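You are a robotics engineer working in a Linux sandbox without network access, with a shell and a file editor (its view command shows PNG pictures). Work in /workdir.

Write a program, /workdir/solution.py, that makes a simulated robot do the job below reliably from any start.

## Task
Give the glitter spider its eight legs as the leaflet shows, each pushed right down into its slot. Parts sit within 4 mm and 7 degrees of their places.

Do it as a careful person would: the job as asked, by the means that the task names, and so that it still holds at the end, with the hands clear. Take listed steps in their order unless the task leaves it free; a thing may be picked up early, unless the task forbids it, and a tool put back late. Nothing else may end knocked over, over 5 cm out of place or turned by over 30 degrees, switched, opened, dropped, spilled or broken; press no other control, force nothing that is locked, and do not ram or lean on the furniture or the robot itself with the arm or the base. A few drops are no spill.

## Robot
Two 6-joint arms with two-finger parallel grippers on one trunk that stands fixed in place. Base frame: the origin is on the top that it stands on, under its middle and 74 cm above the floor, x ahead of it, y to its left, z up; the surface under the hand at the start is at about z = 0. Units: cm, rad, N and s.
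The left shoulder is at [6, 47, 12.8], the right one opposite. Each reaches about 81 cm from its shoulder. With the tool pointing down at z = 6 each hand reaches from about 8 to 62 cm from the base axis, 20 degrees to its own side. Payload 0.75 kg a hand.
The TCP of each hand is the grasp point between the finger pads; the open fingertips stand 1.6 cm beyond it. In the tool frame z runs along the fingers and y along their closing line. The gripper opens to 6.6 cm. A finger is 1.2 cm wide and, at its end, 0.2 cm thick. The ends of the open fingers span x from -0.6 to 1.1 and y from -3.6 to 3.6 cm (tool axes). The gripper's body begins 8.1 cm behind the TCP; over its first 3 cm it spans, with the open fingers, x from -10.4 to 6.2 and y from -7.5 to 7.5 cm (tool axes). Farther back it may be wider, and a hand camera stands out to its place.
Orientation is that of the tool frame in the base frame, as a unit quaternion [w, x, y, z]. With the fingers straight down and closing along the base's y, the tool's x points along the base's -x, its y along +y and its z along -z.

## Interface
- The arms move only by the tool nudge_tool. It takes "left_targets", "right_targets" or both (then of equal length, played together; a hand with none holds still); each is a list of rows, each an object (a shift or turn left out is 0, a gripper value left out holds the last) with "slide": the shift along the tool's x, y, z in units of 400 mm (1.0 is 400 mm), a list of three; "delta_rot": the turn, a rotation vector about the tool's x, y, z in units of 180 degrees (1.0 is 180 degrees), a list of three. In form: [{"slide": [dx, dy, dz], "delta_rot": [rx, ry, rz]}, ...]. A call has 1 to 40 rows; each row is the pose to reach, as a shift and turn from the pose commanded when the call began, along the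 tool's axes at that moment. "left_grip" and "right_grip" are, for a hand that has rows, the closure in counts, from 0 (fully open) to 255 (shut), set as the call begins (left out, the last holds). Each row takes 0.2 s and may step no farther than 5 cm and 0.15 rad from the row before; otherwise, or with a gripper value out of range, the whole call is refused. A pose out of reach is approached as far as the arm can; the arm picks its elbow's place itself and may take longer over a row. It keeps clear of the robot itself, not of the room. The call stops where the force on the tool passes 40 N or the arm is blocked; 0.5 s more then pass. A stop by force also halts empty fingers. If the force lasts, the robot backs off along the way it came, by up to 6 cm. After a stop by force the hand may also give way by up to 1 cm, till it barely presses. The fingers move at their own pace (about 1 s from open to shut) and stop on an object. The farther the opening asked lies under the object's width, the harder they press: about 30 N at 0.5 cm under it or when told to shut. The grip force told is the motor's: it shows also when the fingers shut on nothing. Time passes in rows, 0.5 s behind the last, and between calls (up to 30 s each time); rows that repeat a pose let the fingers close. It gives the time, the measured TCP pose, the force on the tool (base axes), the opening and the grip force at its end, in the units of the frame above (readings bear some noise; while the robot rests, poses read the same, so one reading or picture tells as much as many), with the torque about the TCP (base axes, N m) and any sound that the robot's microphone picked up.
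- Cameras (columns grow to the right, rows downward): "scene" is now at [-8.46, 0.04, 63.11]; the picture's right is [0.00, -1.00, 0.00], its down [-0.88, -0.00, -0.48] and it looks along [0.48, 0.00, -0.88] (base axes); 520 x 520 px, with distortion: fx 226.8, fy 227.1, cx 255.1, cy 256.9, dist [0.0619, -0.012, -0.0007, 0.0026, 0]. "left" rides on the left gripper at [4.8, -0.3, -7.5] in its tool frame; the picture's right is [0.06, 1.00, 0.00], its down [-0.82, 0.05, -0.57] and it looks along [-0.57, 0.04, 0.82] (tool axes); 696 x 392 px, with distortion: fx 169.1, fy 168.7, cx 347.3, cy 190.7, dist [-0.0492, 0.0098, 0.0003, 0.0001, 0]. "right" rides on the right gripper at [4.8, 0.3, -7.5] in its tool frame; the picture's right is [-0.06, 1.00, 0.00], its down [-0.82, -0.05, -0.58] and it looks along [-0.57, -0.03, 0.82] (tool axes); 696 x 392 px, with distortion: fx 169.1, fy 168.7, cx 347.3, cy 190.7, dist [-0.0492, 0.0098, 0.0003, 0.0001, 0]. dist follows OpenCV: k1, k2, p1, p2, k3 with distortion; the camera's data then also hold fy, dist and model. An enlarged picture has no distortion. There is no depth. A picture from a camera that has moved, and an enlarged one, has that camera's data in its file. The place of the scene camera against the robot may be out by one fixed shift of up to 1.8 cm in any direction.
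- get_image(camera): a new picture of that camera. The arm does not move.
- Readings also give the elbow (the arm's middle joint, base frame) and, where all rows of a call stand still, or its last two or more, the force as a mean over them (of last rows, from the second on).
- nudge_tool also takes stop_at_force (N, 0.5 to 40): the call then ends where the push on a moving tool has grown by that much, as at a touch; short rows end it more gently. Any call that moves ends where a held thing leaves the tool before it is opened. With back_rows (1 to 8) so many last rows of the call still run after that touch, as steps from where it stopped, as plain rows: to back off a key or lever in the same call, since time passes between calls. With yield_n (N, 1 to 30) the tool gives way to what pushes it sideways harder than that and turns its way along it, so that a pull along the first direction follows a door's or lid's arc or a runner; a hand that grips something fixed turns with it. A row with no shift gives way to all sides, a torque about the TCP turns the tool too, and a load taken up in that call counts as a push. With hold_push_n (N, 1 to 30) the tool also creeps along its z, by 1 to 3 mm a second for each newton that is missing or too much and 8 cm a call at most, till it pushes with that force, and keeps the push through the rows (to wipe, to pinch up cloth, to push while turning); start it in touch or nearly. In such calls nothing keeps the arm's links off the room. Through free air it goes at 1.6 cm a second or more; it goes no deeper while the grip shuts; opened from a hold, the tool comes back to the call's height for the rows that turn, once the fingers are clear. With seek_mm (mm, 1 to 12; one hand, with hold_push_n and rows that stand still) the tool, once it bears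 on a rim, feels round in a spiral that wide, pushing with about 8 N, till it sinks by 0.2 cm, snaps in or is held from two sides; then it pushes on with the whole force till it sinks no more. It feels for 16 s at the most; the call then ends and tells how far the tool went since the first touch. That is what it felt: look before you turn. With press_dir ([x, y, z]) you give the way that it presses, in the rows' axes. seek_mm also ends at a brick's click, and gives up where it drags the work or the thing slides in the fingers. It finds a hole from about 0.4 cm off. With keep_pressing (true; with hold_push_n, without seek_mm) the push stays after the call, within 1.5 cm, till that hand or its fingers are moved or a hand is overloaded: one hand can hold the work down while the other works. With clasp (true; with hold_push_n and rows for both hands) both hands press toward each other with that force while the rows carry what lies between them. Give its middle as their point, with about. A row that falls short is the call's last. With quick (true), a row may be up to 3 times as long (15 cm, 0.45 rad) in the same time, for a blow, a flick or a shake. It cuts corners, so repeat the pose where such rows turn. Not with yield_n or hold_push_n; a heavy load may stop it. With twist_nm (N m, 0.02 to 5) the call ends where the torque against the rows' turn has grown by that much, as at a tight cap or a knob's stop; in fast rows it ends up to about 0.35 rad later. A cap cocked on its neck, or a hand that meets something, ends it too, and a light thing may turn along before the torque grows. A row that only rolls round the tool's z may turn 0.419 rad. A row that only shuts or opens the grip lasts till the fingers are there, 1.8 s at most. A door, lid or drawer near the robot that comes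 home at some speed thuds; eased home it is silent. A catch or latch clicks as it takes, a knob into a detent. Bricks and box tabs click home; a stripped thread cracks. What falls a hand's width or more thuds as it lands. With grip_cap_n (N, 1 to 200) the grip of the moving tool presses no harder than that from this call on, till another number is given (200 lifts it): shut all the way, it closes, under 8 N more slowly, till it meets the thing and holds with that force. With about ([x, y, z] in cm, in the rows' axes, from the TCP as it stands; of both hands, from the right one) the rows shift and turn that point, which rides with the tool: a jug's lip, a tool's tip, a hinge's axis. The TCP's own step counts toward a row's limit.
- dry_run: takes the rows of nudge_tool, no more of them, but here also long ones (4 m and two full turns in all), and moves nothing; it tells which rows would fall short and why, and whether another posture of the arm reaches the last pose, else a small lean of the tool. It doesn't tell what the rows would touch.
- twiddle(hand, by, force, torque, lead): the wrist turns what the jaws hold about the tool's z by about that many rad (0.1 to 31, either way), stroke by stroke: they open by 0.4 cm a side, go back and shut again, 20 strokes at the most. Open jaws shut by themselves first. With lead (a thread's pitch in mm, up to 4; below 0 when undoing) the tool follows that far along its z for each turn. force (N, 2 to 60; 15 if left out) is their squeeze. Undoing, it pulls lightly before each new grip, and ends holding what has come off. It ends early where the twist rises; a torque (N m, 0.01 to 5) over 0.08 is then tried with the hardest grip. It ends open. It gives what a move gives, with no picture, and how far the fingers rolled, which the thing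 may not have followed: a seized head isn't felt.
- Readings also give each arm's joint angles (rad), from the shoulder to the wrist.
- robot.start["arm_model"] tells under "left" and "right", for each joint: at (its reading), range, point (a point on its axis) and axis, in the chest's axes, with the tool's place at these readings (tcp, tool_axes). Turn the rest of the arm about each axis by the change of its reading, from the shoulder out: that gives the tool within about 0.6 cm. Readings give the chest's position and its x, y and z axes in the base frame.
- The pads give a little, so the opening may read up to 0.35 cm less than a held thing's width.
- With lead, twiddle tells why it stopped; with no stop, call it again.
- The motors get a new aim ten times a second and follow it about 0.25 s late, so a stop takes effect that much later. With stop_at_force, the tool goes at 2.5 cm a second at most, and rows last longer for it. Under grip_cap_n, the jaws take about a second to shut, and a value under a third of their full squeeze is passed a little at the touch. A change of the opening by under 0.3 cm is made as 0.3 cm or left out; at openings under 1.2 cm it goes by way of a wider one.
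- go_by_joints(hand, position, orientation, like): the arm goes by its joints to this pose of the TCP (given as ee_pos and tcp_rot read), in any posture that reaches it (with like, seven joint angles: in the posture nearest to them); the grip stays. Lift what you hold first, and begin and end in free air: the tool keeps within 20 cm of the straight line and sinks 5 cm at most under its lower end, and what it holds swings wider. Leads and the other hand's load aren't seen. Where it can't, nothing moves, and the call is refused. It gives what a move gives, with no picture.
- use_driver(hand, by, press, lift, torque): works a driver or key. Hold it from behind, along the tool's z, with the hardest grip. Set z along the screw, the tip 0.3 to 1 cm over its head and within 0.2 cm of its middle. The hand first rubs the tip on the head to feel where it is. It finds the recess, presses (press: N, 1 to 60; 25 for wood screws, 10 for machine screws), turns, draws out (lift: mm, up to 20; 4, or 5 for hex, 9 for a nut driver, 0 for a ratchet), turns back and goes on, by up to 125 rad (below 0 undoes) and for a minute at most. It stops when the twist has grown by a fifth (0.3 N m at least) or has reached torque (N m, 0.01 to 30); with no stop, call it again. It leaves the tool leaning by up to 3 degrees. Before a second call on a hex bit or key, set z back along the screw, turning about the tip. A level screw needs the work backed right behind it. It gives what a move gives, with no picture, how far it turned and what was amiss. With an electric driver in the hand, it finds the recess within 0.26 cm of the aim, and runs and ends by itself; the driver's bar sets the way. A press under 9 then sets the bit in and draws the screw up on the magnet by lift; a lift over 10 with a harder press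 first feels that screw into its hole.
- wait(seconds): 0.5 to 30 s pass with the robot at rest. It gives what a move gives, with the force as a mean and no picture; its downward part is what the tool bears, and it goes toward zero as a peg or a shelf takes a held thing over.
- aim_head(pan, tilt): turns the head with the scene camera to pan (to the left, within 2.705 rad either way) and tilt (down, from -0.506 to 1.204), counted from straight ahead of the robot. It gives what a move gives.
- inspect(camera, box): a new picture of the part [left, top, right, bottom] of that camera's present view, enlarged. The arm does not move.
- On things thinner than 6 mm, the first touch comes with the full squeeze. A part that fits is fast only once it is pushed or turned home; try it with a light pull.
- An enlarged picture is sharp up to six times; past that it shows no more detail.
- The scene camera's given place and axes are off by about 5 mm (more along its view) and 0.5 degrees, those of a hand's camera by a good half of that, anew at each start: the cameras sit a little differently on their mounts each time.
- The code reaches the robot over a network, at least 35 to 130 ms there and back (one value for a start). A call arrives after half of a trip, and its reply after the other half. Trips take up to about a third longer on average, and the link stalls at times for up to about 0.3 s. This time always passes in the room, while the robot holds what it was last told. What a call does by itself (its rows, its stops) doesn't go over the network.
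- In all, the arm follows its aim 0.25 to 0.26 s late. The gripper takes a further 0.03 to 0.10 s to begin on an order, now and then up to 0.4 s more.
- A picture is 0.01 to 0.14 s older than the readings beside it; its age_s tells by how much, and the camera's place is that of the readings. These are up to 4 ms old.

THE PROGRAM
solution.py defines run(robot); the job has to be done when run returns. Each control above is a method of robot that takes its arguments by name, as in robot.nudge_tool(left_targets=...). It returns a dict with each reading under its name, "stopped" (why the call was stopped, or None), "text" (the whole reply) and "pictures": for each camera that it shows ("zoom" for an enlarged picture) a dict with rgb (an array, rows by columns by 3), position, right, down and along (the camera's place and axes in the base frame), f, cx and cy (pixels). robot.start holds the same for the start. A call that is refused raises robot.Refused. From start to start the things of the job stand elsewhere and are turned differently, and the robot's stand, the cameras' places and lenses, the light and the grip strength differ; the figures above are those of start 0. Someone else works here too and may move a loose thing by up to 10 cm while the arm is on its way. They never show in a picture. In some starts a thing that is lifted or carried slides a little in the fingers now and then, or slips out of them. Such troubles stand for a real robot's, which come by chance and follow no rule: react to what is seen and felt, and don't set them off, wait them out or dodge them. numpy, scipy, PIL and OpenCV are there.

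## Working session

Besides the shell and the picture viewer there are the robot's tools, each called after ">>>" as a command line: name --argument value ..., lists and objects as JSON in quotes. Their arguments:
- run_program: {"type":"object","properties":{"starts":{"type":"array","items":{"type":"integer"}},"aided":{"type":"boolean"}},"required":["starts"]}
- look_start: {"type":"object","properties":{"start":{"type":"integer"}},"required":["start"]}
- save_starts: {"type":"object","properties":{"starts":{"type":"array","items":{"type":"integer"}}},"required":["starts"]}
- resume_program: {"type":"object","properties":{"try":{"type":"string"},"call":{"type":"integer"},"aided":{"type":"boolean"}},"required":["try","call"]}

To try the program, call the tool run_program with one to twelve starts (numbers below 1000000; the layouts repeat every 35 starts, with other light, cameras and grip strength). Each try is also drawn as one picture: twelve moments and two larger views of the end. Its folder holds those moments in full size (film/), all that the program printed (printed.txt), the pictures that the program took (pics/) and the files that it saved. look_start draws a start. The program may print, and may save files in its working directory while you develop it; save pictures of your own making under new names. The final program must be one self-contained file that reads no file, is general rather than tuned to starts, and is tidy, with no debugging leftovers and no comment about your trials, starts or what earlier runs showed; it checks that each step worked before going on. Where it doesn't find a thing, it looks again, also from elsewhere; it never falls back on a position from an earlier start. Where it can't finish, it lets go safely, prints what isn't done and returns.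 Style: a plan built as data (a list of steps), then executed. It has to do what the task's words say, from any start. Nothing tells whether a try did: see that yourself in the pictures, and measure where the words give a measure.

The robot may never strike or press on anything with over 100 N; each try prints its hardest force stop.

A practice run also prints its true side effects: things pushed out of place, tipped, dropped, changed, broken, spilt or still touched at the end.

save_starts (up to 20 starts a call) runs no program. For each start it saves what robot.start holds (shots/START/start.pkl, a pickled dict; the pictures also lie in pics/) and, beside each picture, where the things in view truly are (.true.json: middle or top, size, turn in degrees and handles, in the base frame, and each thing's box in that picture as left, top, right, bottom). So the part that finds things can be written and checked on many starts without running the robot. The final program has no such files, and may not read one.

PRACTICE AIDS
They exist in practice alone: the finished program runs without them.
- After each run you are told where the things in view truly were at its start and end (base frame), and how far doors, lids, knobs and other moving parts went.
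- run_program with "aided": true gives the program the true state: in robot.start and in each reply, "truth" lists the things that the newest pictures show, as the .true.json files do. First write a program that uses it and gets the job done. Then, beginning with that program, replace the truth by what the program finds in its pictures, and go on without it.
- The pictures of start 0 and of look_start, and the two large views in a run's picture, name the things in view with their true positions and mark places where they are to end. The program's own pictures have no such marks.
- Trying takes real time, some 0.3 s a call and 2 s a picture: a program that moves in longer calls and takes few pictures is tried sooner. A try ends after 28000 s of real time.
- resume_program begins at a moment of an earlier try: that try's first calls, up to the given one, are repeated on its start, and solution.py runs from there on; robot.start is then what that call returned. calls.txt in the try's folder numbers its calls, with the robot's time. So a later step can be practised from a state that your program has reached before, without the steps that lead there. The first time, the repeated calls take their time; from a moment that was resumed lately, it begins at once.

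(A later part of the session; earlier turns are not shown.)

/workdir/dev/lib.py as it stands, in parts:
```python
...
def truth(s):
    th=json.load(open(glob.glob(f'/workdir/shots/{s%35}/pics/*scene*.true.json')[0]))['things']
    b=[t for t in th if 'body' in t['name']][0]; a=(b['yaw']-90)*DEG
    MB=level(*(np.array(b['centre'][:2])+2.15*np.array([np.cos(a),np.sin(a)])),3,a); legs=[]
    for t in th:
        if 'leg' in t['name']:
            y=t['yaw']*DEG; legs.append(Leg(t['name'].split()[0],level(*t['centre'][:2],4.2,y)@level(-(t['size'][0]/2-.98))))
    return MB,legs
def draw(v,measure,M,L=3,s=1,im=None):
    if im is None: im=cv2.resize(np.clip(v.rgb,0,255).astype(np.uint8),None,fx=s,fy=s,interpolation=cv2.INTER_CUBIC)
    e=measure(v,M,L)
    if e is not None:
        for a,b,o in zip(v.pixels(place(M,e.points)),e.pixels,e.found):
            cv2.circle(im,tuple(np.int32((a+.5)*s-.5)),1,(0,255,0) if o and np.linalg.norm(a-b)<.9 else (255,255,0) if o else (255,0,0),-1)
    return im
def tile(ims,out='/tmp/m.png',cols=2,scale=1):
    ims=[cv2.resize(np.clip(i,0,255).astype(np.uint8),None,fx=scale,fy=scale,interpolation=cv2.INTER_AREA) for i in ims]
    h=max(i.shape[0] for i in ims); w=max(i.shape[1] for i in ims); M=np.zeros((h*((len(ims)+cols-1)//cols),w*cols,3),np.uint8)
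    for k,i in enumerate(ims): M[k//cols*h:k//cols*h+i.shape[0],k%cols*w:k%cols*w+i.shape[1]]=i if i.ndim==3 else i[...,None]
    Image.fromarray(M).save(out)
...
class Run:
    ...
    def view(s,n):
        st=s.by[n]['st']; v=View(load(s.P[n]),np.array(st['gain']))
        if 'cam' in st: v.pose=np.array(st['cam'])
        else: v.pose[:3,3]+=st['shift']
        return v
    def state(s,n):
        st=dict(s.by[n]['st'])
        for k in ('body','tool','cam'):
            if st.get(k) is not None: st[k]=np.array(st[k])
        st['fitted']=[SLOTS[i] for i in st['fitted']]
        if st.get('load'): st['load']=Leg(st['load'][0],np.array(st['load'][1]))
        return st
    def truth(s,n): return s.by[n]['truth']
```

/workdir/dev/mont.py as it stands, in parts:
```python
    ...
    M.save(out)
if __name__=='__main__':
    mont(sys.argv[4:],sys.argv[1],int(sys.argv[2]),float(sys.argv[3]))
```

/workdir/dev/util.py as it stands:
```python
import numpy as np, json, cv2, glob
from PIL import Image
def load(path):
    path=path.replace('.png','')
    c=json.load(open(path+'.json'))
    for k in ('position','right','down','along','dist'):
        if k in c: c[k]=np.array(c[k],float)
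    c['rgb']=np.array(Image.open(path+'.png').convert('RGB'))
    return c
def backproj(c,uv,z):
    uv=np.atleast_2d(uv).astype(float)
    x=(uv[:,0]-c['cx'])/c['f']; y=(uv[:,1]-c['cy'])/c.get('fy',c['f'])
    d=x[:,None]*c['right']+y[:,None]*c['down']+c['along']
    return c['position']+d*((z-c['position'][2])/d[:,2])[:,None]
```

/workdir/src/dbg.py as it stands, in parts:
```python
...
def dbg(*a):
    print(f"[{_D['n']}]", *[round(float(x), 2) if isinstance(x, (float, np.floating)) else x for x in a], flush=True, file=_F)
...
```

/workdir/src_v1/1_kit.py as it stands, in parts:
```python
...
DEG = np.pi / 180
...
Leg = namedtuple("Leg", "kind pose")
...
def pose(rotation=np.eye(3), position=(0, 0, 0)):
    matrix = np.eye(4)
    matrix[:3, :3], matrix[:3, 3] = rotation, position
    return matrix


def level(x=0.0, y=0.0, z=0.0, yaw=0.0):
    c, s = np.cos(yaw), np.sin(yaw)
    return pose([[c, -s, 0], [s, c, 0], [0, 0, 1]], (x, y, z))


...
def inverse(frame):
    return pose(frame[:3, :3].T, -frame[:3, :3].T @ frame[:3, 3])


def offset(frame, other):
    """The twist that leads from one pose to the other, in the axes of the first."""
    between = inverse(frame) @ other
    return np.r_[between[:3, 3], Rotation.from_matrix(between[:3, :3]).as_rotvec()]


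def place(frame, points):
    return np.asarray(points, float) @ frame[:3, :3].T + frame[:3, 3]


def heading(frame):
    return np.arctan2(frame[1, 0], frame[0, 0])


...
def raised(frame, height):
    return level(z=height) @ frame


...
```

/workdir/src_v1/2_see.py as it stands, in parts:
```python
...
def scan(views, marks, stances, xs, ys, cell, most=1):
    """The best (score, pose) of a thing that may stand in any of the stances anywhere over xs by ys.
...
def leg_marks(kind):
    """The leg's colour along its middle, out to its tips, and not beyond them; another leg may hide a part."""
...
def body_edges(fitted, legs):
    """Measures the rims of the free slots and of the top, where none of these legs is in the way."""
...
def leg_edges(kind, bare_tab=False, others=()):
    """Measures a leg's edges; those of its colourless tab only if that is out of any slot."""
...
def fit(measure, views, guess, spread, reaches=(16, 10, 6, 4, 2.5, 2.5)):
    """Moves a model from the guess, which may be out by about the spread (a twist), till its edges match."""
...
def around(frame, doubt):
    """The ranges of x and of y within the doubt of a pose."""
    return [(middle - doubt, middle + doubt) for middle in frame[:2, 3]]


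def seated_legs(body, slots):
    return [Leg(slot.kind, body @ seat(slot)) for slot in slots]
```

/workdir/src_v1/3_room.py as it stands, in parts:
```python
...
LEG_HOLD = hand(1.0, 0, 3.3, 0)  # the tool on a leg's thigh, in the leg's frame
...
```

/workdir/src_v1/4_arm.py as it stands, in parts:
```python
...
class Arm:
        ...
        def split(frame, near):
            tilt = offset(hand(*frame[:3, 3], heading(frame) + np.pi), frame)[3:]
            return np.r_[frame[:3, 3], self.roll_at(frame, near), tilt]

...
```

View /tmp/m.png

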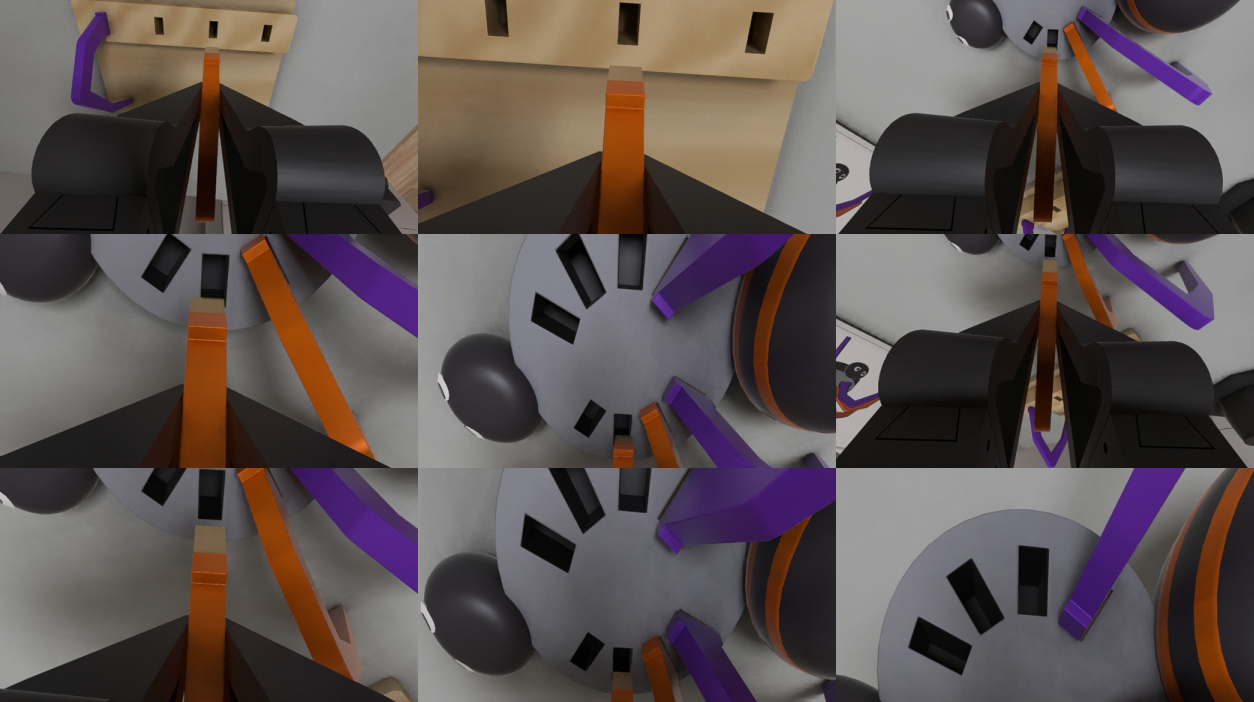

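```bash
cd /workdir; head -30 runs/014_start4/dbg.txt | cut -c1-170; for s in 1 2 3 6; do echo "--- $s"; grep -B1 "SETBACK" runs/014_start$s/dbg.txt | grep -v "^--" | cut -c1-130 | head -24; done
```

```text
[0] == get_to_know left
[8] scene body 0.96 307 0.91
[8] survey [  23.1   -3.6 -153.7] true [22.8 -3.9] -154 shift [ 0.   0.  -1.3] l(23,-20,-97) l(36,-21,-97) s(18,26,86) l(31,25,87) s(24,26,87) s(30,-21,-97) l(37,25,87) s
[8] ease -0.94
[8] slide right 4.5 [  23.1   -3.6 -153.7] [  22.5   -0.5 -101.2]
[10] sight body 4 280 0.83 [ 0.9 -3.7 -2.9 -0.3  0.1 -4.4]
[11] sight body 0.3 295 0.88 [ 0.1 -0.   0.7 -0.  -0.1  0. ]
[13] sight body 1.5 297 0.88 [-0.8  4.7 -0.6 -0.3  0.2 -0.1]
[15] sight body 1.5 280 0.83 [ 1.  -0.2  0.2 -0.2  0.9  0.1]
[15] calibrated right 0.67 [ 0.2 -0.2 -0.1 -0.3  1.  -4. ] [ 0.4 -0.1 -0. ] [ 7.2  3.1  0.   0.   0.  -0.3]
[18] scene body 0.97 309 0.92
[22] sight body 2 15 0.04 [-45.6 -12.5 -21.1   2.3   0.7  -0.4]
[22] SETBACK the right hand does not see the body where it was
[28] scene body 0.97 306 0.91
[28] survey [  27.5    1.7 -144.7] true [27.7  1.9] -145 shift [-0.5 -0.6 -1.3] l(23,-21,-97) l(35,-22,-97) s(18,25,87) l(30,25,87) s(24,25,87) l(36,25,87) s(29,-21,-97) 
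[28] ease -0.07
[28] slide right 4.5 [  27.5    1.7 -144.7] [ 22.5  -0.5 -99.6]
[32] sight body 2 27 0.08 [-18.6   9.1  -6.5  -4.5  -7.1  -0.1]
[32] SETBACK the right hand does not see the body where it was
[38] scene body 0.97 306 0.91
[38] survey [  27.5    1.7 -144.7] true [27.7  1.9] -145 shift [-0.5 -0.6 -1.3] l(23,-21,-97) l(35,-22,-97) s(24,25,87) l(36,25,87) l(30,25,87) s(18,25,86) s(29,-21,-97) 
[38] ease -0.07
[38] slide right 4.5 [  27.5    1.7 -144.7] [ 22.5  -0.5 -99.7]
[42] sight body 2 24 0.07 [-18.5   9.4  -6.5  -4.7  -5.9  -0.6]
[42] SETBACK the right hand does not see the body where it was
[42] == get_to_know right
[48] scene body 0.97 306 0.91
[48] survey [  27.5    1.7 -144.7] true [27.7  1.9] -145 shift [-0.5 -0.6 -1.3] l(23,-21,-97) l(35,-22,-97) s(18,25,86) l(30,25,87) s(24,25,86) l(36,25,87) s(29,-21,-97) 
[48] ease -0.07
[48] slide right 4.5 [  27.5    1.7 -144.7] [ 22.5  -0.5 -99.7]
--- 1
[78] sight leg 2.5 67 0.42 [-4.6  6.7  0.3  1.5  0.   2.5]
[78] SETBACK the left hand does not see the long leg where it was
[244] sight body 1 14 0.06 [-12.    6.    4.9  -0.1  -0.2  -9.2]
[244] SETBACK the right hand does not see the body where it was
[320] sight body 1 12 0.07 [ 10.1   4.6 -16.7  -1.1   0.2  14.3]
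[320] SETBACK the right hand does not see the body where it was
[330] sight body 1 15 0.08 [ 10.2   5.  -17.5  -1.    0.3  14.7]
[330] SETBACK the right hand does not see the body where it was
[340] sight body 1 5 0.03 [13.4  8.6  0.6 -0.  -0.8  3.3]
[340] SETBACK the right hand does not see the body where it was
[429] sight body 1 19 0.17 [ 2.9  5.4  3.8 -0.3 -0.7 -0.5]
[429] SETBACK the right hand does not see the body where it was
--- 2
[235] TEXT stops so far: 1, the hardest at 44 N | stopped in row 3 (left hand): the force on the tool passed its limit at 44 N (th
[235] SETBACK the left arm was stopped: stopped in row 3 (left hand): the force on the tool passed its limit at 44 N (the readings
[259] TEXT stops so far: 2, the hardest at 44 N | stopped in row 4 (left hand): the force on the tool passed its limit at 41 N (th
[259] SETBACK the left arm was stopped: stopped in row 4 (left hand): the force on the tool passed its limit at 41 N (the readings
[269] sight body 1 98 0.39 [ 0.1  1.1  0.8 -0.5  0.3  0.1]
[269] SETBACK the left hand does not see the body where it was
[277] sight body 3 33 0.13 [ 2.2  6.5 -0.6 -0.2  0.3  0.1]
[277] SETBACK the left hand does not see the body where it was
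[285] sight body 3 9 0.03 [15.3 24.3 -5.5  0.2 -0.  38.9]
[285] SETBACK the left hand does not see the body where it was
[293] sight body 3 36 0.14 [ 2.1  6.  -0.5 -0.1  0.3 -0. ]
[293] SETBACK the left hand does not see the body where it was
[305] sight load 0.71 40 0.63 [-44.6   1.4  -7.4  -2.1   9.3  -4.3] [-45.9  -0.9  37.6  -1.    2.5  -1.1]
[305] SETBACK the left hand does not see the leg in its fingers
[315] sight body 1 90 0.36 [-0.2  0.6  0.9  0.1 -0.9  0.4]
[315] SETBACK the left hand does not see the body where it was
[325] sight body 1 99 0.39 [-0.3  0.8  1.1  0.1 -0.5  0.3]
[325] SETBACK the left hand does not see the body where it was
[333] sight body 3 18 0.07 [ 13.   16.3 -20.   -0.1   0.1  -1.7]
[333] SETBACK the left hand does not see the body where it was
[341] sight body 3 8 0.03 [-10.9  10.5  30.3   0.1  -0.1   0.6]
[341] SETBACK the left hand does not see the body where it was
[349] sight body 3 5 0.02 [-7.9 12.4 20.7  0.1 -0.1  6. ]
[349] SETBACK the left hand does not see the body where it was
--- 3
[252] sight body 1 15 0.07 [-15.4   6.7  -5.9  -1.3  -0.5  -3.6]
[252] SETBACK the right hand does not see the body where it was
[262] sight body 1 11 0.05 [-14.2   5.7   9.4  -1.5  -0.2  -5.7]
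[262] SETBACK the right hand does not see the body where it was
[394] sight body 1 3 0.03 [ 3.1 14.4 -0.5  0.1  0.7  1.5]
[394] SETBACK the right hand does not see the body where it was
[420] sight body 1 12 0.12 [-3.5  0.3 11.8 -0.6 -1.  -6.4]
[420] SETBACK the left hand does not see the body where it was
[479] sight body 1 8 0.11 [-2.3 -6.2 -6.  -0.1  0.  -2.4]
[479] SETBACK the right hand does not see the body where it was
[493] survey [ 21.1  -2.8 -16.7] true [21.2 -2.5] -17 shift [-0.7 -0.6 -1.2]  t=868
[493] SETBACK no long leg is to be seen
[507] survey [ 21.1  -2.8 -16.7] true [21.2 -2.5] -17 shift [-0.7 -0.6 -1.2]  t=908
[507] SETBACK no long leg is to be seen
--- 6
[165] sight body 1 20 0.08 [ -9.    4.    7.6  -0.2  -0.  -16.8]
[165] SETBACK the left hand does not see the body where it was
[238] sight load 0.56 70 0.4 [ 4.6 -0.2  8.1 -0.6  5.7  0.1] [ 5.2 -0.1  9.3 -0.7  5.5 -0.1]
[238] SETBACK the right hand does not see the leg in its fingers
[384] sight body 1 12 0.09 [11.6  8.1 -1.3 -0.6  0.2  4.1]
[384] SETBACK the right hand does not see the body where it was
[398] survey [22.1  3.2 18.3] true [22.2  3.2] 18 shift [-0.8 -0.3 -0.8] l(39,25,91) l(32,-20,-81) t=751
[398] SETBACK no short leg is to be seen
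[412] survey [22.1  3.2 18.3] true [22.2  3.2] 18 shift [-0.8 -0.3 -0.8] l(39,25,91) l(32,-20,-80) t=790
[412] SETBACK no short leg is to be seen
[449] sight body 3 5 0.04 [ 7.7 -2.2  1.8 -0.3 -0.9 -4. ]
[449] SETBACK the right hand does not see the body where it was
[461] SETBACK the body is not to be seen
[473] SETBACK the body is not to be seen
[473] == add_leg Slot(name='front right', bearing=-0.6981317007977318, kind='long')
[485] SETBACK the body is not to be seen
[497] SETBACK the body is not to be seen
[509] SETBACK the body is not to be seen
[509] == check
[521] SETBACK the body is not to be seen
```

```bash
cd /workdir/dev && python3 - <<'E'
from lib import *
ims=[]
for r,ns in (('014_start4',[32]),('014_start1',[244,320,340,429]),('014_start2',[269,277]),('014_start3',[252,394,420]),('014_start6',[165,384])):
    R=Run(r)
    for n in ns:
        st=R.state(n); v=R.view(n)
        held=[Leg(st['load'].kind,st['tool']@st['load'].pose)] if st.get('load') else []
        im=draw(v,body_edges(st['fitted'],lambda f:seated_legs(f,st['fitted'])+held),st['body'])
        cv2.putText(im,f'{r} {n}',(5,20),0,.7,(255,255,255),2); ims.append(im)
tile(ims,'/tmp/m.png',3,0.62)
E
```

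```text
(no output)
```

View /tmp/m.png

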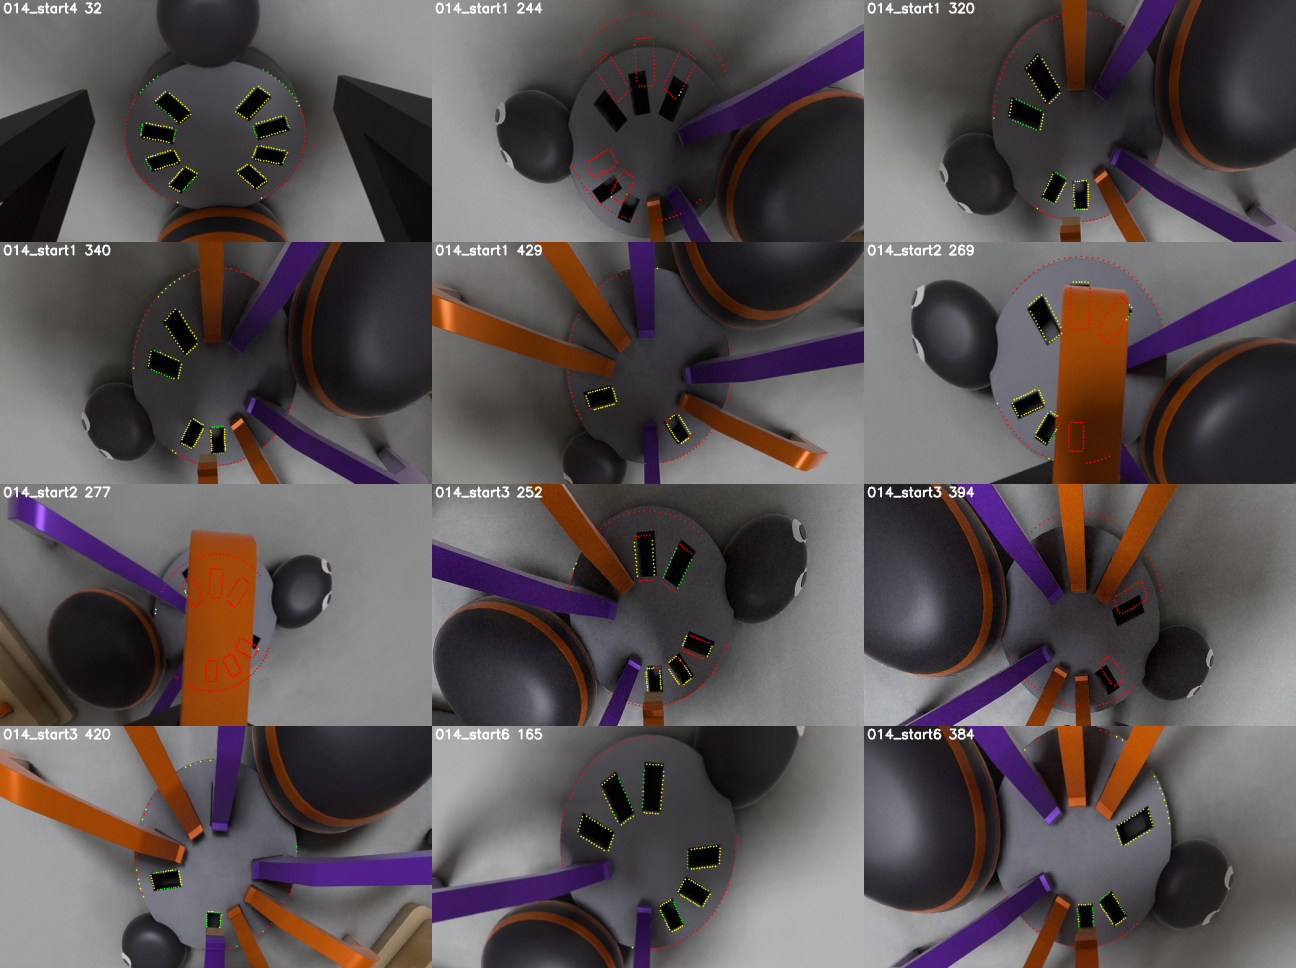

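```bash
cd /workdir && awk -F'[][]' '$2>=185 && $2<=269' runs/014_start2/dbg.txt | cut -c1-140 | grep -v "hover\|  up"; echo; awk -F'[][]' '$2>=215 && $2<=449' runs/014_start6/dbg.txt | cut -c1-150 | grep -v "hover\|  up\|scene body\|ease\|sight leg\|  enter\|  down"
```

```text
[185] at leg [ 1.3  0.3 -0.3 -0.2  0.2  0.2]
[192] sight load 0.93 181 0.9 [-0.1  0.1  2.   0.2  1.5 -0.3] [-0.7 -0.3  2.7 -0.1  1.6 -0.3]
[194] sight body 3 237 0.9 [ 2.1  4.8 -0.2  0.4 -0.3 -0.1]
[196] sight body 1 214 0.85 [ 0.2  1.2  0.7 -0.5 -0.2  0.2]
[198] sight load 0.9 122 0.56 [ 1.4 -0.1 15.3 -0.2 17.4 -0.3] [ 1.1 -0.4 18.  -0.3 19.  -0.5]
[201] sight body 0.2 145 0.79 [-0.9  1.4  0.1  0.1  0.5  0.3]
[209]   enter [-2.9 -2.2 28.3 -1.2 -0.2 -0.2] 0.0
[210]   enter [-3.6 -2.2 27.7 -1.2 -0.3 -0.3] 6.8
[211]   enter [-4.4 -2.3 27.5 -1.1 -0.2 -0.6] -1.9
[212]   enter [-4.9 -2.3 27.2 -1.1 -0.  -0.7] 2.4
[213]   enter [-4.8 -2.6 26.9 -1.4 -0.1 -1. ] 7.9
[214]   enter [-5.  -2.5 27.  -1.3  0.  -1.4] 1.4
[215]   enter [-4.8 -2.4 27.  -1.6  0.1 -1.6] 4.6
[216]   enter [-4.6 -2.5 26.9 -1.9  0.1 -2. ] 8.8
[217]   enter [-4.7 -2.  26.9 -1.9  0.4 -2.5] -0.5
[218]   enter [-4.4 -1.8 26.8 -2.1  0.5 -2.7] 4.0
[219]   enter [-4.1 -1.7 26.9 -2.4  0.5 -2.9] 6.8
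[220]   enter [-3.6 -1.4 27.1 -2.4  0.6 -3.2] 0.0
[221]   enter [ 5.6 -0.8 27.1 -2.8  0.4 -2.5] 0.5
[222]   enter [ 5.8 -0.8 27.  -3.2  0.3 -2.3] 5.1
[223]   enter [ 5.9 -0.8 26.9 -3.5  0.1 -2. ] 7.7
[224]   enter [ 5.7 -0.5 26.9 -3.4  0.1 -1.9] -1.4
[225]   enter [ 5.8 -0.6 26.8 -3.6 -0.  -1.6] 0.0
[226]   enter [ 5.9 -0.6 26.7 -3.7 -0.4 -1.5] 5.2
[227]   enter [ 5.9 -0.5 26.5 -3.7 -0.8 -1.2] 7.4
[228]   enter [ 5.9 -0.4 26.7 -3.9 -0.7 -1. ] 0.4
[229]   enter [ 6.1  0.1 26.3 -4.4 -1.1 -0.8] 2.1
[230]   enter [ 5.6  0.1 26.5 -5.  -1.4 -0.6] 4.9
[231]   enter [-6.4  4.4 15.4 -4.1 -0.7 -1.1] -4.9
[232]   enter [-7.   4.3 12.7 -4.  -0.6 -1. ] -3.0
[233]   down [-7.2  3.5 11.3 -4.1 -0.6 -1.2] [-2.7 -7.9 30.6]
[234]   down [-7.4  3.1 11.  -4.2 -0.5 -1.1] [-4.8 -5.  36.8]
[235] TEXT stops so far: 1, the hardest at 44 N | stopped in row 3 (left hand): the force on the tool passed its limit at 44 N (the readings
[235] SETBACK the left arm was stopped: stopped in row 3 (left hand): the force on the tool passed its limit at 44 N (the readings are from 
[236] TEXT stops so far: 1, the hardest at 44 N
[237] TEXT stops so far: 1, the hardest at 44 N
[241] scene body 0.98 231 0.87
[241] survey [ 22.1   1.5 -95.8] true [23.1  1.1] -96 shift [-1.2  1.5 -1.1] l(42,22,92) s(24,22,92) s(30,-24,-103) l(36,-25,-103) s(42,-26,
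[241] ease 3.17
[242] TEXT stops so far: 1, the hardest at 44 N
[243] sight body 3 129 0.79 [ 1.7  6.1 -0.5 -0.2  0.2  0.2]
[244] TEXT stops so far: 1, the hardest at 44 N
[245] sight body 1 165 0.82 [-0.2  0.6  0.8  0.1 -0.5  0. ]
[247] sight load 0.55 67 0.46 [-13.9   0.1  29.4   0.8 -25.8   3.9] [-2.4 -0.1 50.3  1.1 -6.8  3.2]
[248] TEXT stops so far: 1, the hardest at 44 N
[249] TEXT stops so far: 1, the hardest at 44 N
[250] sight body 0.2 173 0.76 [ 1.1  1.3  4.6 -3.2 -0.6 -0.1]
[251] TEXT stops so far: 1, the hardest at 44 N
[252] TEXT stops so far: 1, the hardest at 44 N
[253] TEXT stops so far: 1, the hardest at 44 N
[254] TEXT stops so far: 1, the hardest at 44 N
[255] TEXT stops so far: 1, the hardest at 44 N
[256] TEXT stops so far: 1, the hardest at 44 N
[257] TEXT stops so far: 1, the hardest at 44 N
[258] TEXT stops so far: 1, the hardest at 44 N
[258]   enter [-1.6 -5.4 41.3 -0.8 -0.1 -0. ] 0.0
[259] TEXT stops so far: 2, the hardest at 44 N | stopped in row 4 (left hand): the force on the tool passed its limit at 41 N (the readings
[259] SETBACK the left arm was stopped: stopped in row 4 (left hand): the force on the tool passed its limit at 41 N (the readings are from 
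[260] TEXT stops so far: 2, the hardest at 44 N
[261] TEXT stops so far: 2, the hardest at 44 N
[265] scene body 0.97 230 0.87
[265] survey [ 22.3   1.7 -98.8] true [23.2  1.3] -99 shift [-1.2  1.5 -1.1] l(42,22,93) s(24,22,92) s(30,-24,-103) l(36,-25,-103) s(42,-26,
[265] ease 3.32
[266] TEXT stops so far: 2, the hardest at 44 N
[267] sight body 3 148 0.56 [ 2.8  5.1  1.1 -0.2  0.1 -0.1]
[268] TEXT stops so far: 2, the hardest at 44 N
[269] sight body 1 98 0.39 [ 0.1  1.1  0.8 -0.5  0.3  0.1]
[269] SETBACK the left hand does not see the body where it was
[269] == add_leg Slot(name='third right', bearing=-1.8675022996339325, kind='short')

[215] sight body 1 191 0.84 [ 0.2  2.3 -0.2  0.5 -0.3  1.1]
[216] seat third left 100 0.81 [ 0.1  0.1 -1.2  0.6  2.6  1.5]
[216] == add_leg Slot(name='third right', bearing=-1.8675022996339325, kind='short')
[222] survey [22.2  3.1 18. ] true [22.3  3.1] 18 shift [-0.8 -0.3 -0.8] l(39,24,92) s(26,-20,-81) l(32,-19,-81) s(21,24,92) s(38,-19,-82) t=429
[231] at leg [ 0.2  0.5  0.9 -0.2  0.1  0.1]
[238] sight load 0.56 70 0.4 [ 4.6 -0.2  8.1 -0.6  5.7  0.1] [ 5.2 -0.1  9.3 -0.7  5.5 -0.1]
[238] SETBACK the right hand does not see the leg in its fingers
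[243] survey [22.2  3.1 18. ] true [22.3  3.1] 18 shift [-0.8 -0.3 -0.8] l(39,25,92) s(21,24,92) l(32,-20,-81) s(38,-19,-81) t=475
[245] sight body 3 183 0.8 [-0.5  1.2 -0.9  0.6  0.3 -0.1]
[247] sight body 1 165 0.8 [ 0.4  0.5  1.  -0.4 -0.   0.1]
[249] sight load 0.82 100 0.62 [ 3.2 -0.1 12.9 -0.6 12.3  0.2] [ 3.9 -0.  14.  -0.7 12.  -0. ]
[252] sight body 0.2 131 0.78 [ 0.6  0.8  0.9 -0.1  0.3 -0.1]
[275] sight body 3 156 0.74 [-0.  -1.6 -0.7  0.3 -0.3 -0.8]
[277] sight body 1 151 0.8 [0.1 0.4 0.5 0.  0.1 0. ]
[279] sight load 0.87 151 0.89 [ 0.   0.1 -6.1  0.3 -1.1 -0.2] [ 2.6 -0.   8.  -0.4 10.9 -0.2]
[282] sight body 0.2 133 0.78 [ 0.4  0.2 -0.1 -0.2  0.3 -0.1]
[303] sight body 1 125 0.78 [-0.8 -2.2 -0.4 -0.2 -0.4 -1.4]
[304] seat third right 112 0.9 [ 0.   0.1  1.  -0.4  0.1 -0.8]
[304] == add_leg Slot(name='second left', bearing=1.2740903539558606, kind='short')
[310] survey [22.3  2.8 15.8] true [22.4  2.8] 16 shift [-0.8 -0.3 -0.8] l(39,25,92) l(32,-20,-81) s(21,24,92) s(38,-19,-81) t=590
[320] at leg [ 0.8  1.4  0.3 -0.1 -0.1  0.1]
[327] sight load 0.91 173 0.89 [ 1.7  0.7  2.1 -0.6  1.9 -0.5] [ 2.4 -0.4  2.8 -0.8  1.8 -0.3]
[329] sight body 3 164 0.86 [ 0.2 -1.9 -0.5  0.5  0.8 -0.1]
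[331] sight body 1 141 0.82 [-0.5 -0.2  1.  -0.2  0.3  0. ]
[333] sight load 0.97 172 0.91 [ 0.   0.  -0.2 -0.1  0.1 -0.1] [ 2.4 -0.4  2.6 -0.8  1.9 -0.4]
[336] sight body 0.2 126 0.76 [-0.3 -0.   0.6  0.1 -0.1 -0. ]
[353] sight body 1 123 0.81 [-0.1  3.7 -0.8  0.3 -0.2  2.4]
[354] seat second left 93 0.75 [-0.   0.5  1.6  0.2 -0.1 -0.6]
[354] == add_leg Slot(name='second right', bearing=-1.2740903539558606, kind='short')
[360] survey [22.1  3.2 18.3] true [22.2  3.2] 18 shift [-0.8 -0.3 -0.8] l(39,25,91) l(32,-20,-81) s(38,-19,-81) t=676
[373] at leg [-1.5 -0.9  2.5  0.4 -0.4  0.1]
[380] sight load 0.72 120 0.49 [-0.9 -0.2  4.   0.1  4.   0.5] [-2.3  0.2  5.8  0.4  4.3  0.5]
[382] sight body 3 118 0.76 [0.3 1.9 0.  0.8 0.1 0. ]
[384] sight body 1 12 0.09 [11.6  8.1 -1.3 -0.6  0.2  4.1]
[384] SETBACK the right hand does not see the body where it was
[390] survey [22.1  3.2 18.3] true [22.2  3.2] 18 shift [-0.8 -0.3 -0.8] l(39,25,91) l(32,-20,-81) t=732
[398] survey [22.1  3.2 18.3] true [22.2  3.2] 18 shift [-0.8 -0.3 -0.8] l(39,25,91) l(32,-20,-81) t=751
[398] SETBACK no short leg is to be seen
[404] survey [22.1  3.2 18.3] true [22.2  3.2] 18 shift [-0.8 -0.3 -0.8] l(39,25,91) l(32,-20,-81) t=770
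[412] survey [22.1  3.2 18.3] true [22.2  3.2] 18 shift [-0.8 -0.3 -0.8] l(39,25,91) l(32,-20,-80) t=790
[412] SETBACK no short leg is to be seen
[412] == add_leg Slot(name='front left', bearing=0.6981317007977318, kind='long')
[418] survey [22.1  3.2 18.3] true [22.2  3.2] 18 shift [-0.8 -0.3 -0.8] l(39,25,91) l(32,-20,-81) t=807
[420] sight body 3 127 0.86 [ 0.4  1.6 -0.5  0.4  0.8 -0. ]
[422] sight body 1 108 0.77 [-0.9  1.   1.2  0.2  0.4  0. ]
[424] sight load 0.81 114 0.51 [ 2.5  0.2  7.9  0.2  4.6 -0.1] [ 0.8  0.4 13.5  0.6  8.9  0.5]
[427] sight body 0.2 73 0.68 [ 0.1  0.1 -0.1 -0.3 -0.4  0.1]
[449] sight body 3 5 0.04 [ 7.7 -2.2  1.8 -0.3 -0.9 -4. ]
[449] SETBACK the right hand does not see the body where it was
```

View /workdir/runs/014_start6/film.png

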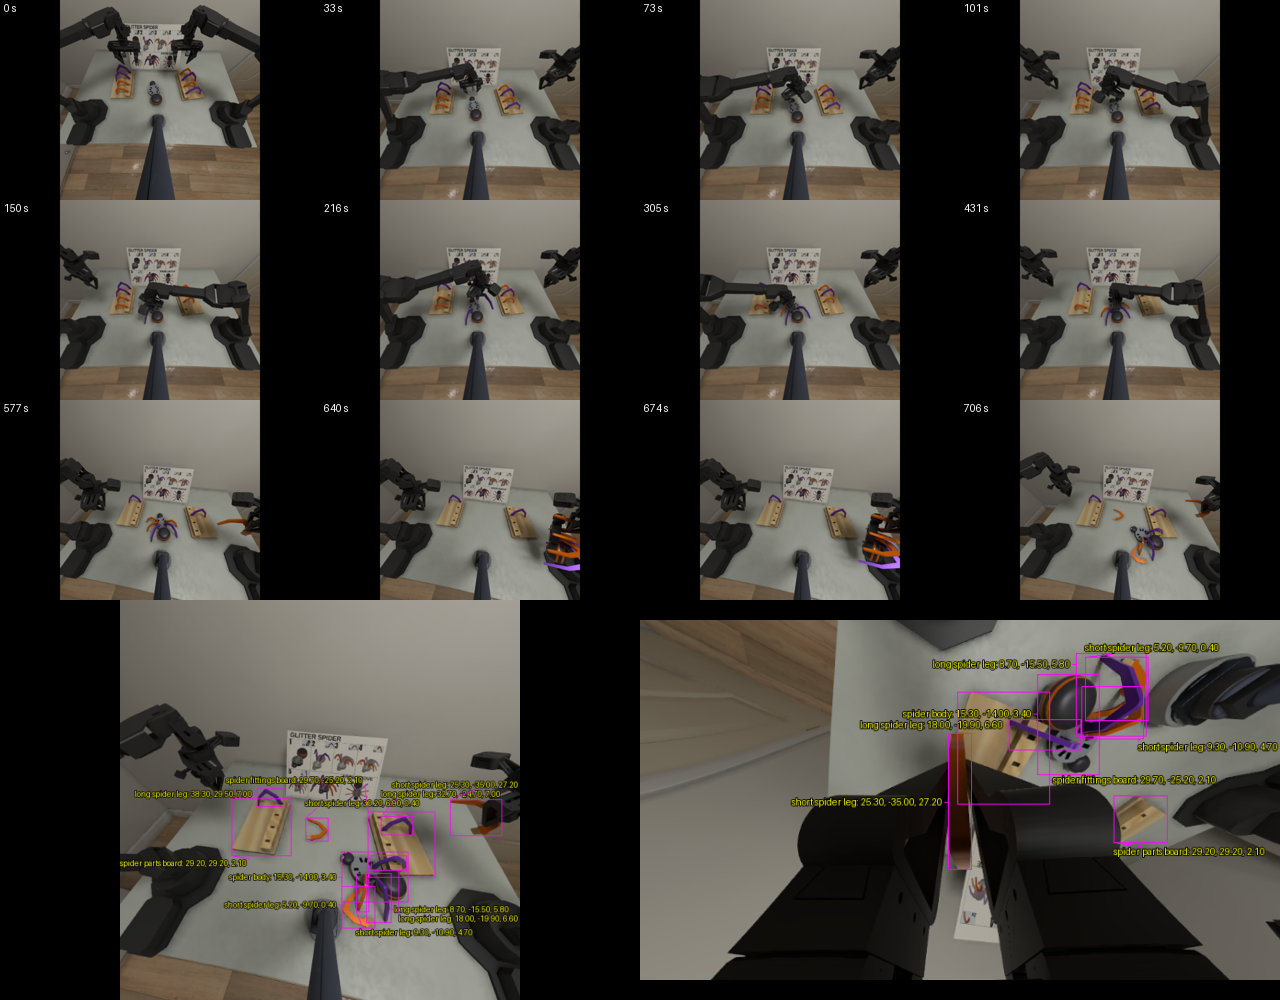

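```bash
cd /workdir/dev && cat > c1.py <<'E'
from lib import *
CEN={'long':np.array([5.29,0,2.82]),'short':np.array([4.1,0,1.71])}
def load_pairs(R):
    out=[]
    for n in sorted(R.P):
        if n+1 in R.P and R.by[n]['st'] and R.by[n]['st'].get('load') and R.by[n+1]['st'].get('load') and (n+2 not in R.P): out.append(n)
    return out
def true_centre(R,n):
    st=R.state(n); want=place(st['tool']@inverse(LEG_HOLD),CEN[st['load'].kind])
    ts=[np.array(t['centre']) for t in R.truth(n) if st['load'].kind in t['name']]
    if not ts: return np.zeros(3)*np.nan
    c=min(ts,key=lambda c:np.linalg.norm(c-want))
    return place(inverse(st['tool']@inverse(LEG_HOLD)),c)-CEN[st['load'].kind]
if __name__=='__main__':
  for s in (1,2,3,5,6):
    R=Run(f'014_start{s}')
    print(s,' '.join(f"{n}{R.state(n)['load'].kind[0]}{R.by[n]['args']['camera'][0].upper()}{np.round(true_centre(R,n)*10).astype(int)}".replace('  ',' ') for n in load_pairs(R)))
E
python3 c1.py
```

```text
1 103lL[10 -3 0] 109lL[-3 3 0] 154lR[-5 -3 0] 160lR[-6 5 -2] 210sR[-8 -4 3] 217sR[-5 -7 0] 266sL[ 4 -2 0] 272sL[4 4 1] 314sR[-5 -2 2] 351sR[ 2 7 -1] 400lR[-7 -2 3] 406lR[ 4 -3 1] 450lL[ 1 -2 -1] 456lL[ 0 -3 0]
2 91lL[ 1 -5 2] 97lL[ 3 -3 1] 139lR[ 7 11 -2] 145lR[-13 -8 -1] 191sL[-1 -4 2] 197sL[ 3 -2 0] 246sL[-10 -3 34] 304sL[-36  0 44]
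3 85lR[ 2 -2 -1] 91lR[3 0 1] 141lL[ 1 3 -1] 147lL[ 0 -2 -3] 192sL[2 3 0] 198sL[1 3 0] 246sR[ 5 -1 -4] 273sR[ 3 -2 -8] 317sL[1 4 3] 323sL[-2 3 2] 367sR[ 2 0 -1] 373sR[ 0 -1 -2] 415lL[5 4 0] 431lL[-1 3 -5] 474lR[ 0 -1 -1]
5 96lR[-7 1 1] 102lR[2 0 0] 148lL[-8 3 2] 154lL[ 8 4 -2] 200sL[-7 3 2] 206sL[-7 4 0] 281sL[-8 3 1] 287sL[-8 0 -2] 318sL[-9 0 -5]
6 84lR[ 2 -2 -1] 90lR[-2 2 -2] 137lL[-1 -1 1] 143lL[-2 0 -1] 186sL[ 0 -1 2] 193sL[ 0 -2 0] 237sR[ 4 -2 1] 248sR[3 1 0] 278sR[ 7 1 -1] 326sL[ 3 -2 1] 332sL[ 4 -2 1] 379sR[ 3 -1 3] 423sR[-3 -4 1]
```

```bash
cd /workdir/dev && python3 - <<'E'
from lib import *
ims=[]
for r,n,kind in (('014_start5',75,'long'),('014_start5',240,'short'),('014_start1',78,'long')):
    R=Run(r); st=R.state(n); v=R.view(n)
    guess=raised(st['tool'],-8.5)@inverse(LEG_HOLD); guess=level(guess[0,3],guess[1,3],4.2,heading(guess))
    stances = [level(z=guess[2, 3], yaw=heading(guess) + turn) for turn in np.arange(-12, 12.1, 1.5) * DEG]
    sc,g=scan([v], leg_marks(kind), stances, *around(guess, 2.5), .12)[0]
    print(sc,offset(guess,g)*U, [(t['centre'],t['yaw']) for t in R.truth(n) if kind in t['name']])
    m=fit(leg_edges(kind), [v], g, (1, .5, .05, .003, .002, .05), (24, 16, 10, 6, 4, 2.5)); print(m.count,m.share,offset(g,m.pose)*U)
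    m2=fit(leg_edges(kind), [v], g, (1, .5, .3, .03, .002, .05), (24, 16, 10, 6, 4, 2.5)); print(m2.count,m2.share,offset(g,m2.pose)*U)
    ims+=[draw(v,leg_edges(kind),g),draw(v,leg_edges(kind),m.pose)]
tile(ims,'/tmp/m.png',2,0.8)
E
```

```text
0.8504093289375305 [ -1.24 -13.13   0.     0.     0.    -3.  ] [([26.4, -35.8, 7.0], -74.0), ([38.0, -32.6, 7.0], -74.0), ([35.7, 26.2, 7.0], 99.0), ([41.6, 27.2, 7.0], 99.0)]
69 0.42857142857142855 [ 0.97 -0.79 -0.24 -1.38 -0.01  0.07]
132 0.8627450980392157 [ 4.4  -3.25 -4.   -3.8  -0.01  0.4 ]
0.830010175704956 [ -1.38 -13.11   0.     0.     0.    -1.5 ] [([31.5, -33.2, 5.9], -74.0), ([43.1, -29.9, 5.9], -74.0), ([22.3, 5.4, 4.7], 90.0), ([29.8, 24.5, 5.9], 99.0)]
45 0.3409090909090909 [-7.48  1.95 -0.03 -0.65 -0.02 -2.58]
88 0.6717557251908397 [ 2.9  -1.98 -5.35 -3.72 -0.   -0.65]
0.8505192399024963 [-2.22 10.91  0.    0.    0.    1.5 ] [([24.9, -21.7, 7.0], -111.0), ([36.2, -25.9, 7.0], -111.0), ([35.2, 32.1, 7.0], 95.0), ([41.2, 32.6, 7.0], 95.0)]
71 0.4409937888198758 [-1.96  0.5   0.31  1.31 -0.03  0.72]
132 0.825 [ 1.16  3.06 -2.91  3.75  0.02  0.31]
```

View /tmp/m.png

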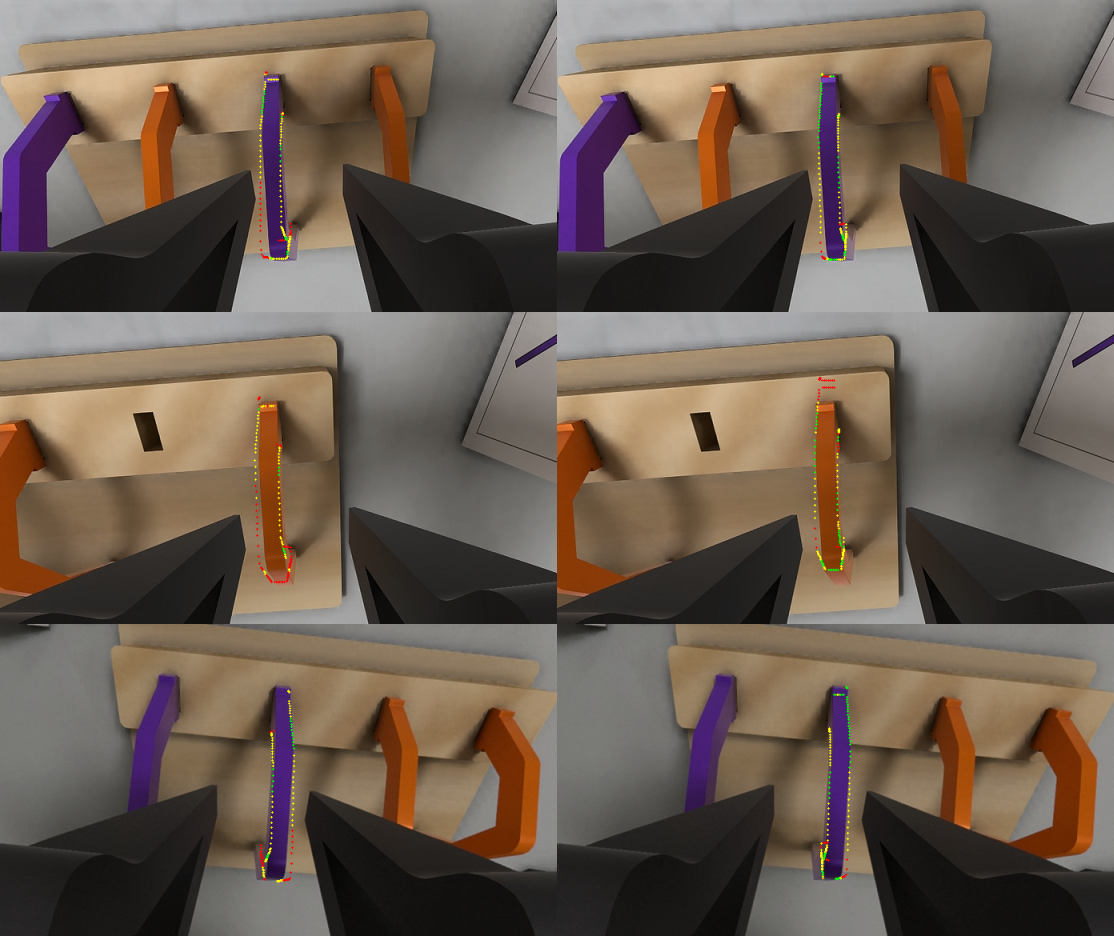

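```bash
cd /workdir/dev && cat > c2.py <<'E'
from lib import *
from c1 import CEN
import re
def true_legs(R,n):
    out=[]
    for t in R.truth(n):
        if 'leg' in t['name']:
            k=t['name'].split()[0]; c=np.array(t['centre']); y=t['yaw']*DEG
            if abs(c[2]-CEN[k][2]-4.2)<.15: out.append(Leg(k,level(c[0],c[1],4.2,y)@level(-CEN[k][0])))
    return out
if __name__=='__main__':
  for s in (1,2,3,5,6):
    R=Run(f'014_start{s}')
    for line in open(R.d+'/dbg.txt'):
        m=re.match(r'\[(\d+)\] sight leg 2.5',line)
        if not m: continue
        n=int(m[1]); st=R.state(n); v=R.view(n); side=R.by[n]['args']['camera']
        q=np.array(R.by[n-1]['r'][side+'_joint angles'])
        guess=raised(st['tool'],-8.5)@inverse(LEG_HOLD)
        res=[]
        for L in sorted(true_legs(R,n),key=lambda L:np.linalg.norm(L.pose[:2,3]-guess[:2,3]))[:3]:
            if np.linalg.norm(L.pose[:2,3]-guess[:2,3])>7.5: continue
            stances = [level(z=4.2, yaw=heading(L.pose) + turn) for turn in np.arange(-12, 12.1, 1.5) * DEG]
            sc,g=scan([v], leg_marks(L.kind), stances, *around(L.pose, 2.5), .12)[0]
            f=fit(leg_edges(L.kind), [v], g, (1, .5, .1, .05, .004, .05), (16, 10, 6, 4, 2.5,2.5))
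            o=offset(L.pose,f.pose)*U
            res.append(f"{f.share:.2f} x{o[0]:5.1f} y{o[1]:5.1f} roll{o[3]:5.1f} yaw{o[5]:5.1f}")
        print(s,n,side[0],f"q6 {q[6]/DEG:5.0f} q4 {q[4]/DEG:4.1f} |",' | '.join(res))
E
python3 c2.py
```

```text
1 78 l q6   125 q4 -2.8 | 0.82 x -5.4 y  5.1 roll  3.8 yaw  3.1 | 0.35 x -7.6 y  1.7 roll  0.0 yaw -0.6 | 0.43 x -7.0 y  3.8 roll  0.4 yaw -0.2
1 88 l q6   125 q4 -2.8 | 0.86 x -5.2 y  4.1 roll  2.6 yaw  2.1 | 0.37 x -7.8 y  1.8 roll  0.0 yaw -0.7 | 0.28 x -9.4 y  1.8 roll  0.3 yaw  2.0
1 143 r q6   167 q4  2.3 | 0.90 x  4.1 y  3.0 roll -0.6 yaw -0.1 | 0.14 x -4.7 y -1.9 roll  2.2 yaw  8.3
1 195 r q6   156 q4  2.5 | 0.64 x  4.6 y  2.7 roll -0.6 yaw -0.5 | 0.37 x  4.8 y  2.7 roll  0.2 yaw  0.5
1 254 l q6   133 q4 -3.2 | 0.69 x -6.4 y  4.2 roll  2.1 yaw  1.5 | 0.25 x -8.7 y  1.9 roll  0.1 yaw  1.7
1 303 r q6   142 q4  2.7 | 0.77 x  4.5 y  0.8 roll -1.3 yaw -0.8 | 0.34 x  4.1 y  1.3 roll -1.0 yaw -0.9
1 389 r q6   150 q4  2.2 | 0.94 x  5.3 y  2.1 roll -1.0 yaw -1.2
1 439 l q6   119 q4 -2.4 | 0.82 x -4.6 y  4.3 roll  2.8 yaw  2.5
2 76 l q6   129 q4 -0.2 | 0.86 x -1.0 y  4.4 roll  0.5 yaw -0.0 | 0.30 x -1.9 y  4.1 roll  0.6 yaw  1.9 | 0.32 x  0.0 y  3.8 roll -0.4 yaw -1.2
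2 128 r q6   154 q4 -6.1 | 0.88 x -6.8 y-11.4 roll -0.3 yaw -0.1 | 0.14 x-25.0 y-17.0 roll  7.5 yaw 15.4
2 180 l q6   136 q4 -0.6 | 0.62 x -2.9 y  5.1 roll  0.6 yaw  0.1 | 0.16 x-11.5 y  1.4 roll  6.2 yaw 11.6
3 74 r q6   113 q4 -0.6 | 0.94 x -0.2 y -0.6 roll -1.5 yaw -1.1 | 0.10 x-18.5 y -6.0 roll  6.4 yaw 14.8 | 0.30 x  1.5 y -3.2 roll -0.9 yaw  1.4
3 126 l q6   148 q4 -0.5 | 0.91 x -5.0 y -4.0 roll  0.5 yaw  0.8 | 0.34 x -3.9 y -4.3 roll -0.2 yaw -0.1 | 0.13 x-14.8 y -8.7 roll  3.3 yaw 10.1
3 181 l q6   164 q4 -0.7 | 0.64 x -5.8 y -4.0 roll  0.5 yaw  0.8 | 0.31 x -4.2 y -3.2 roll  0.1 yaw -0.5
3 231 r q6   109 q4 -0.8 | 0.69 x  0.7 y -0.9 roll -1.3 yaw -0.5
3 306 l q6   155 q4 -0.7 | 0.60 x -3.8 y -3.6 roll  0.5 yaw  0.1
3 356 r q6   119 q4 -1.3 | 0.64 x -2.4 y -0.1 roll -0.1 yaw  0.7 | 0.40 x -0.6 y -1.4 roll -0.5 yaw  0.2
3 404 l q6   141 q4 -0.9 | 0.97 x -3.9 y -3.5 roll  0.1 yaw  0.1
3 463 r q6   127 q4 -0.7 | 0.94 x -0.9 y -0.6 roll -0.8 yaw -0.6
5 75 r q6   106 q4  2.0 | 0.83 x  5.8 y -5.3 roll -3.9 yaw -3.6 | 0.14 x-22.8 y-11.0 roll  4.3 yaw 14.0 | 0.29 x  3.4 y -2.6 roll -0.7 yaw -1.6
5 85 r q6   106 q4  1.8 | 0.82 x  4.7 y -4.4 roll -3.4 yaw -3.2 | 0.15 x-25.1 y-11.9 roll  4.4 yaw 14.7 | 0.19 x -0.5 y  0.4 roll -0.8 yaw -4.7
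5 137 l q6   137 q4  3.1 | 0.91 x  7.2 y -3.1 roll  0.5 yaw  0.8 | 0.29 x  6.7 y -3.2 roll -0.3 yaw -0.8 | 0.12 x-13.2 y-11.2 roll  5.3 yaw 14.1
5 189 l q6   154 q4  3.0 | 0.60 x  2.7 y -3.1 roll  0.8 yaw  1.2 | 0.10 x-13.8 y  4.5 roll -3.5 yaw-11.3
5 240 r q6   103 q4  2.0 | 0.63 x  4.8 y -5.5 roll -3.9 yaw -2.5
5 250 r q6   103 q4  1.9 | 0.59 x  4.8 y -5.1 roll -4.1 yaw -2.8
5 260 r q6   104 q4  1.8 | 0.52 x -3.8 y -3.4 roll -3.2 yaw -3.5
5 270 l q6   144 q4  3.2 | 0.66 x -2.2 y -2.9 roll  0.4 yaw  0.4
6 73 r q6   143 q4 -2.9 | 0.91 x -1.5 y  0.8 roll -0.5 yaw  0.1 | 0.31 x -2.6 y  0.6 roll -0.2 yaw  0.5
6 126 l q6   131 q4 -0.2 | 0.80 x -0.2 y  0.8 roll  0.4 yaw  0.8 | 0.35 x -0.4 y -0.0 roll -0.8 yaw -1.1 | 0.14 x -9.1 y -5.3 roll  0.2 yaw  7.1
6 175 l q6   138 q4 -0.2 | 0.65 x -8.5 y  0.8 roll  0.2 yaw  0.4 | 0.13 x-11.7 y -3.8 roll  5.3 yaw 12.3
6 226 r q6   134 q4 -2.8 | 0.67 x -6.6 y  0.3 roll -0.0 yaw  0.4 | 0.31 x -2.6 y  0.7 roll -0.0 yaw  0.3
6 314 l q6   147 q4 -0.1 | 0.66 x -3.4 y  0.7 roll -0.7 yaw -0.4
6 364 r q6   122 q4 -2.9 | 0.61 x -2.6 y -0.3 roll -0.8 yaw -0.3 | 0.35 x -5.4 y -0.5 roll -0.5 yaw -0.6
```

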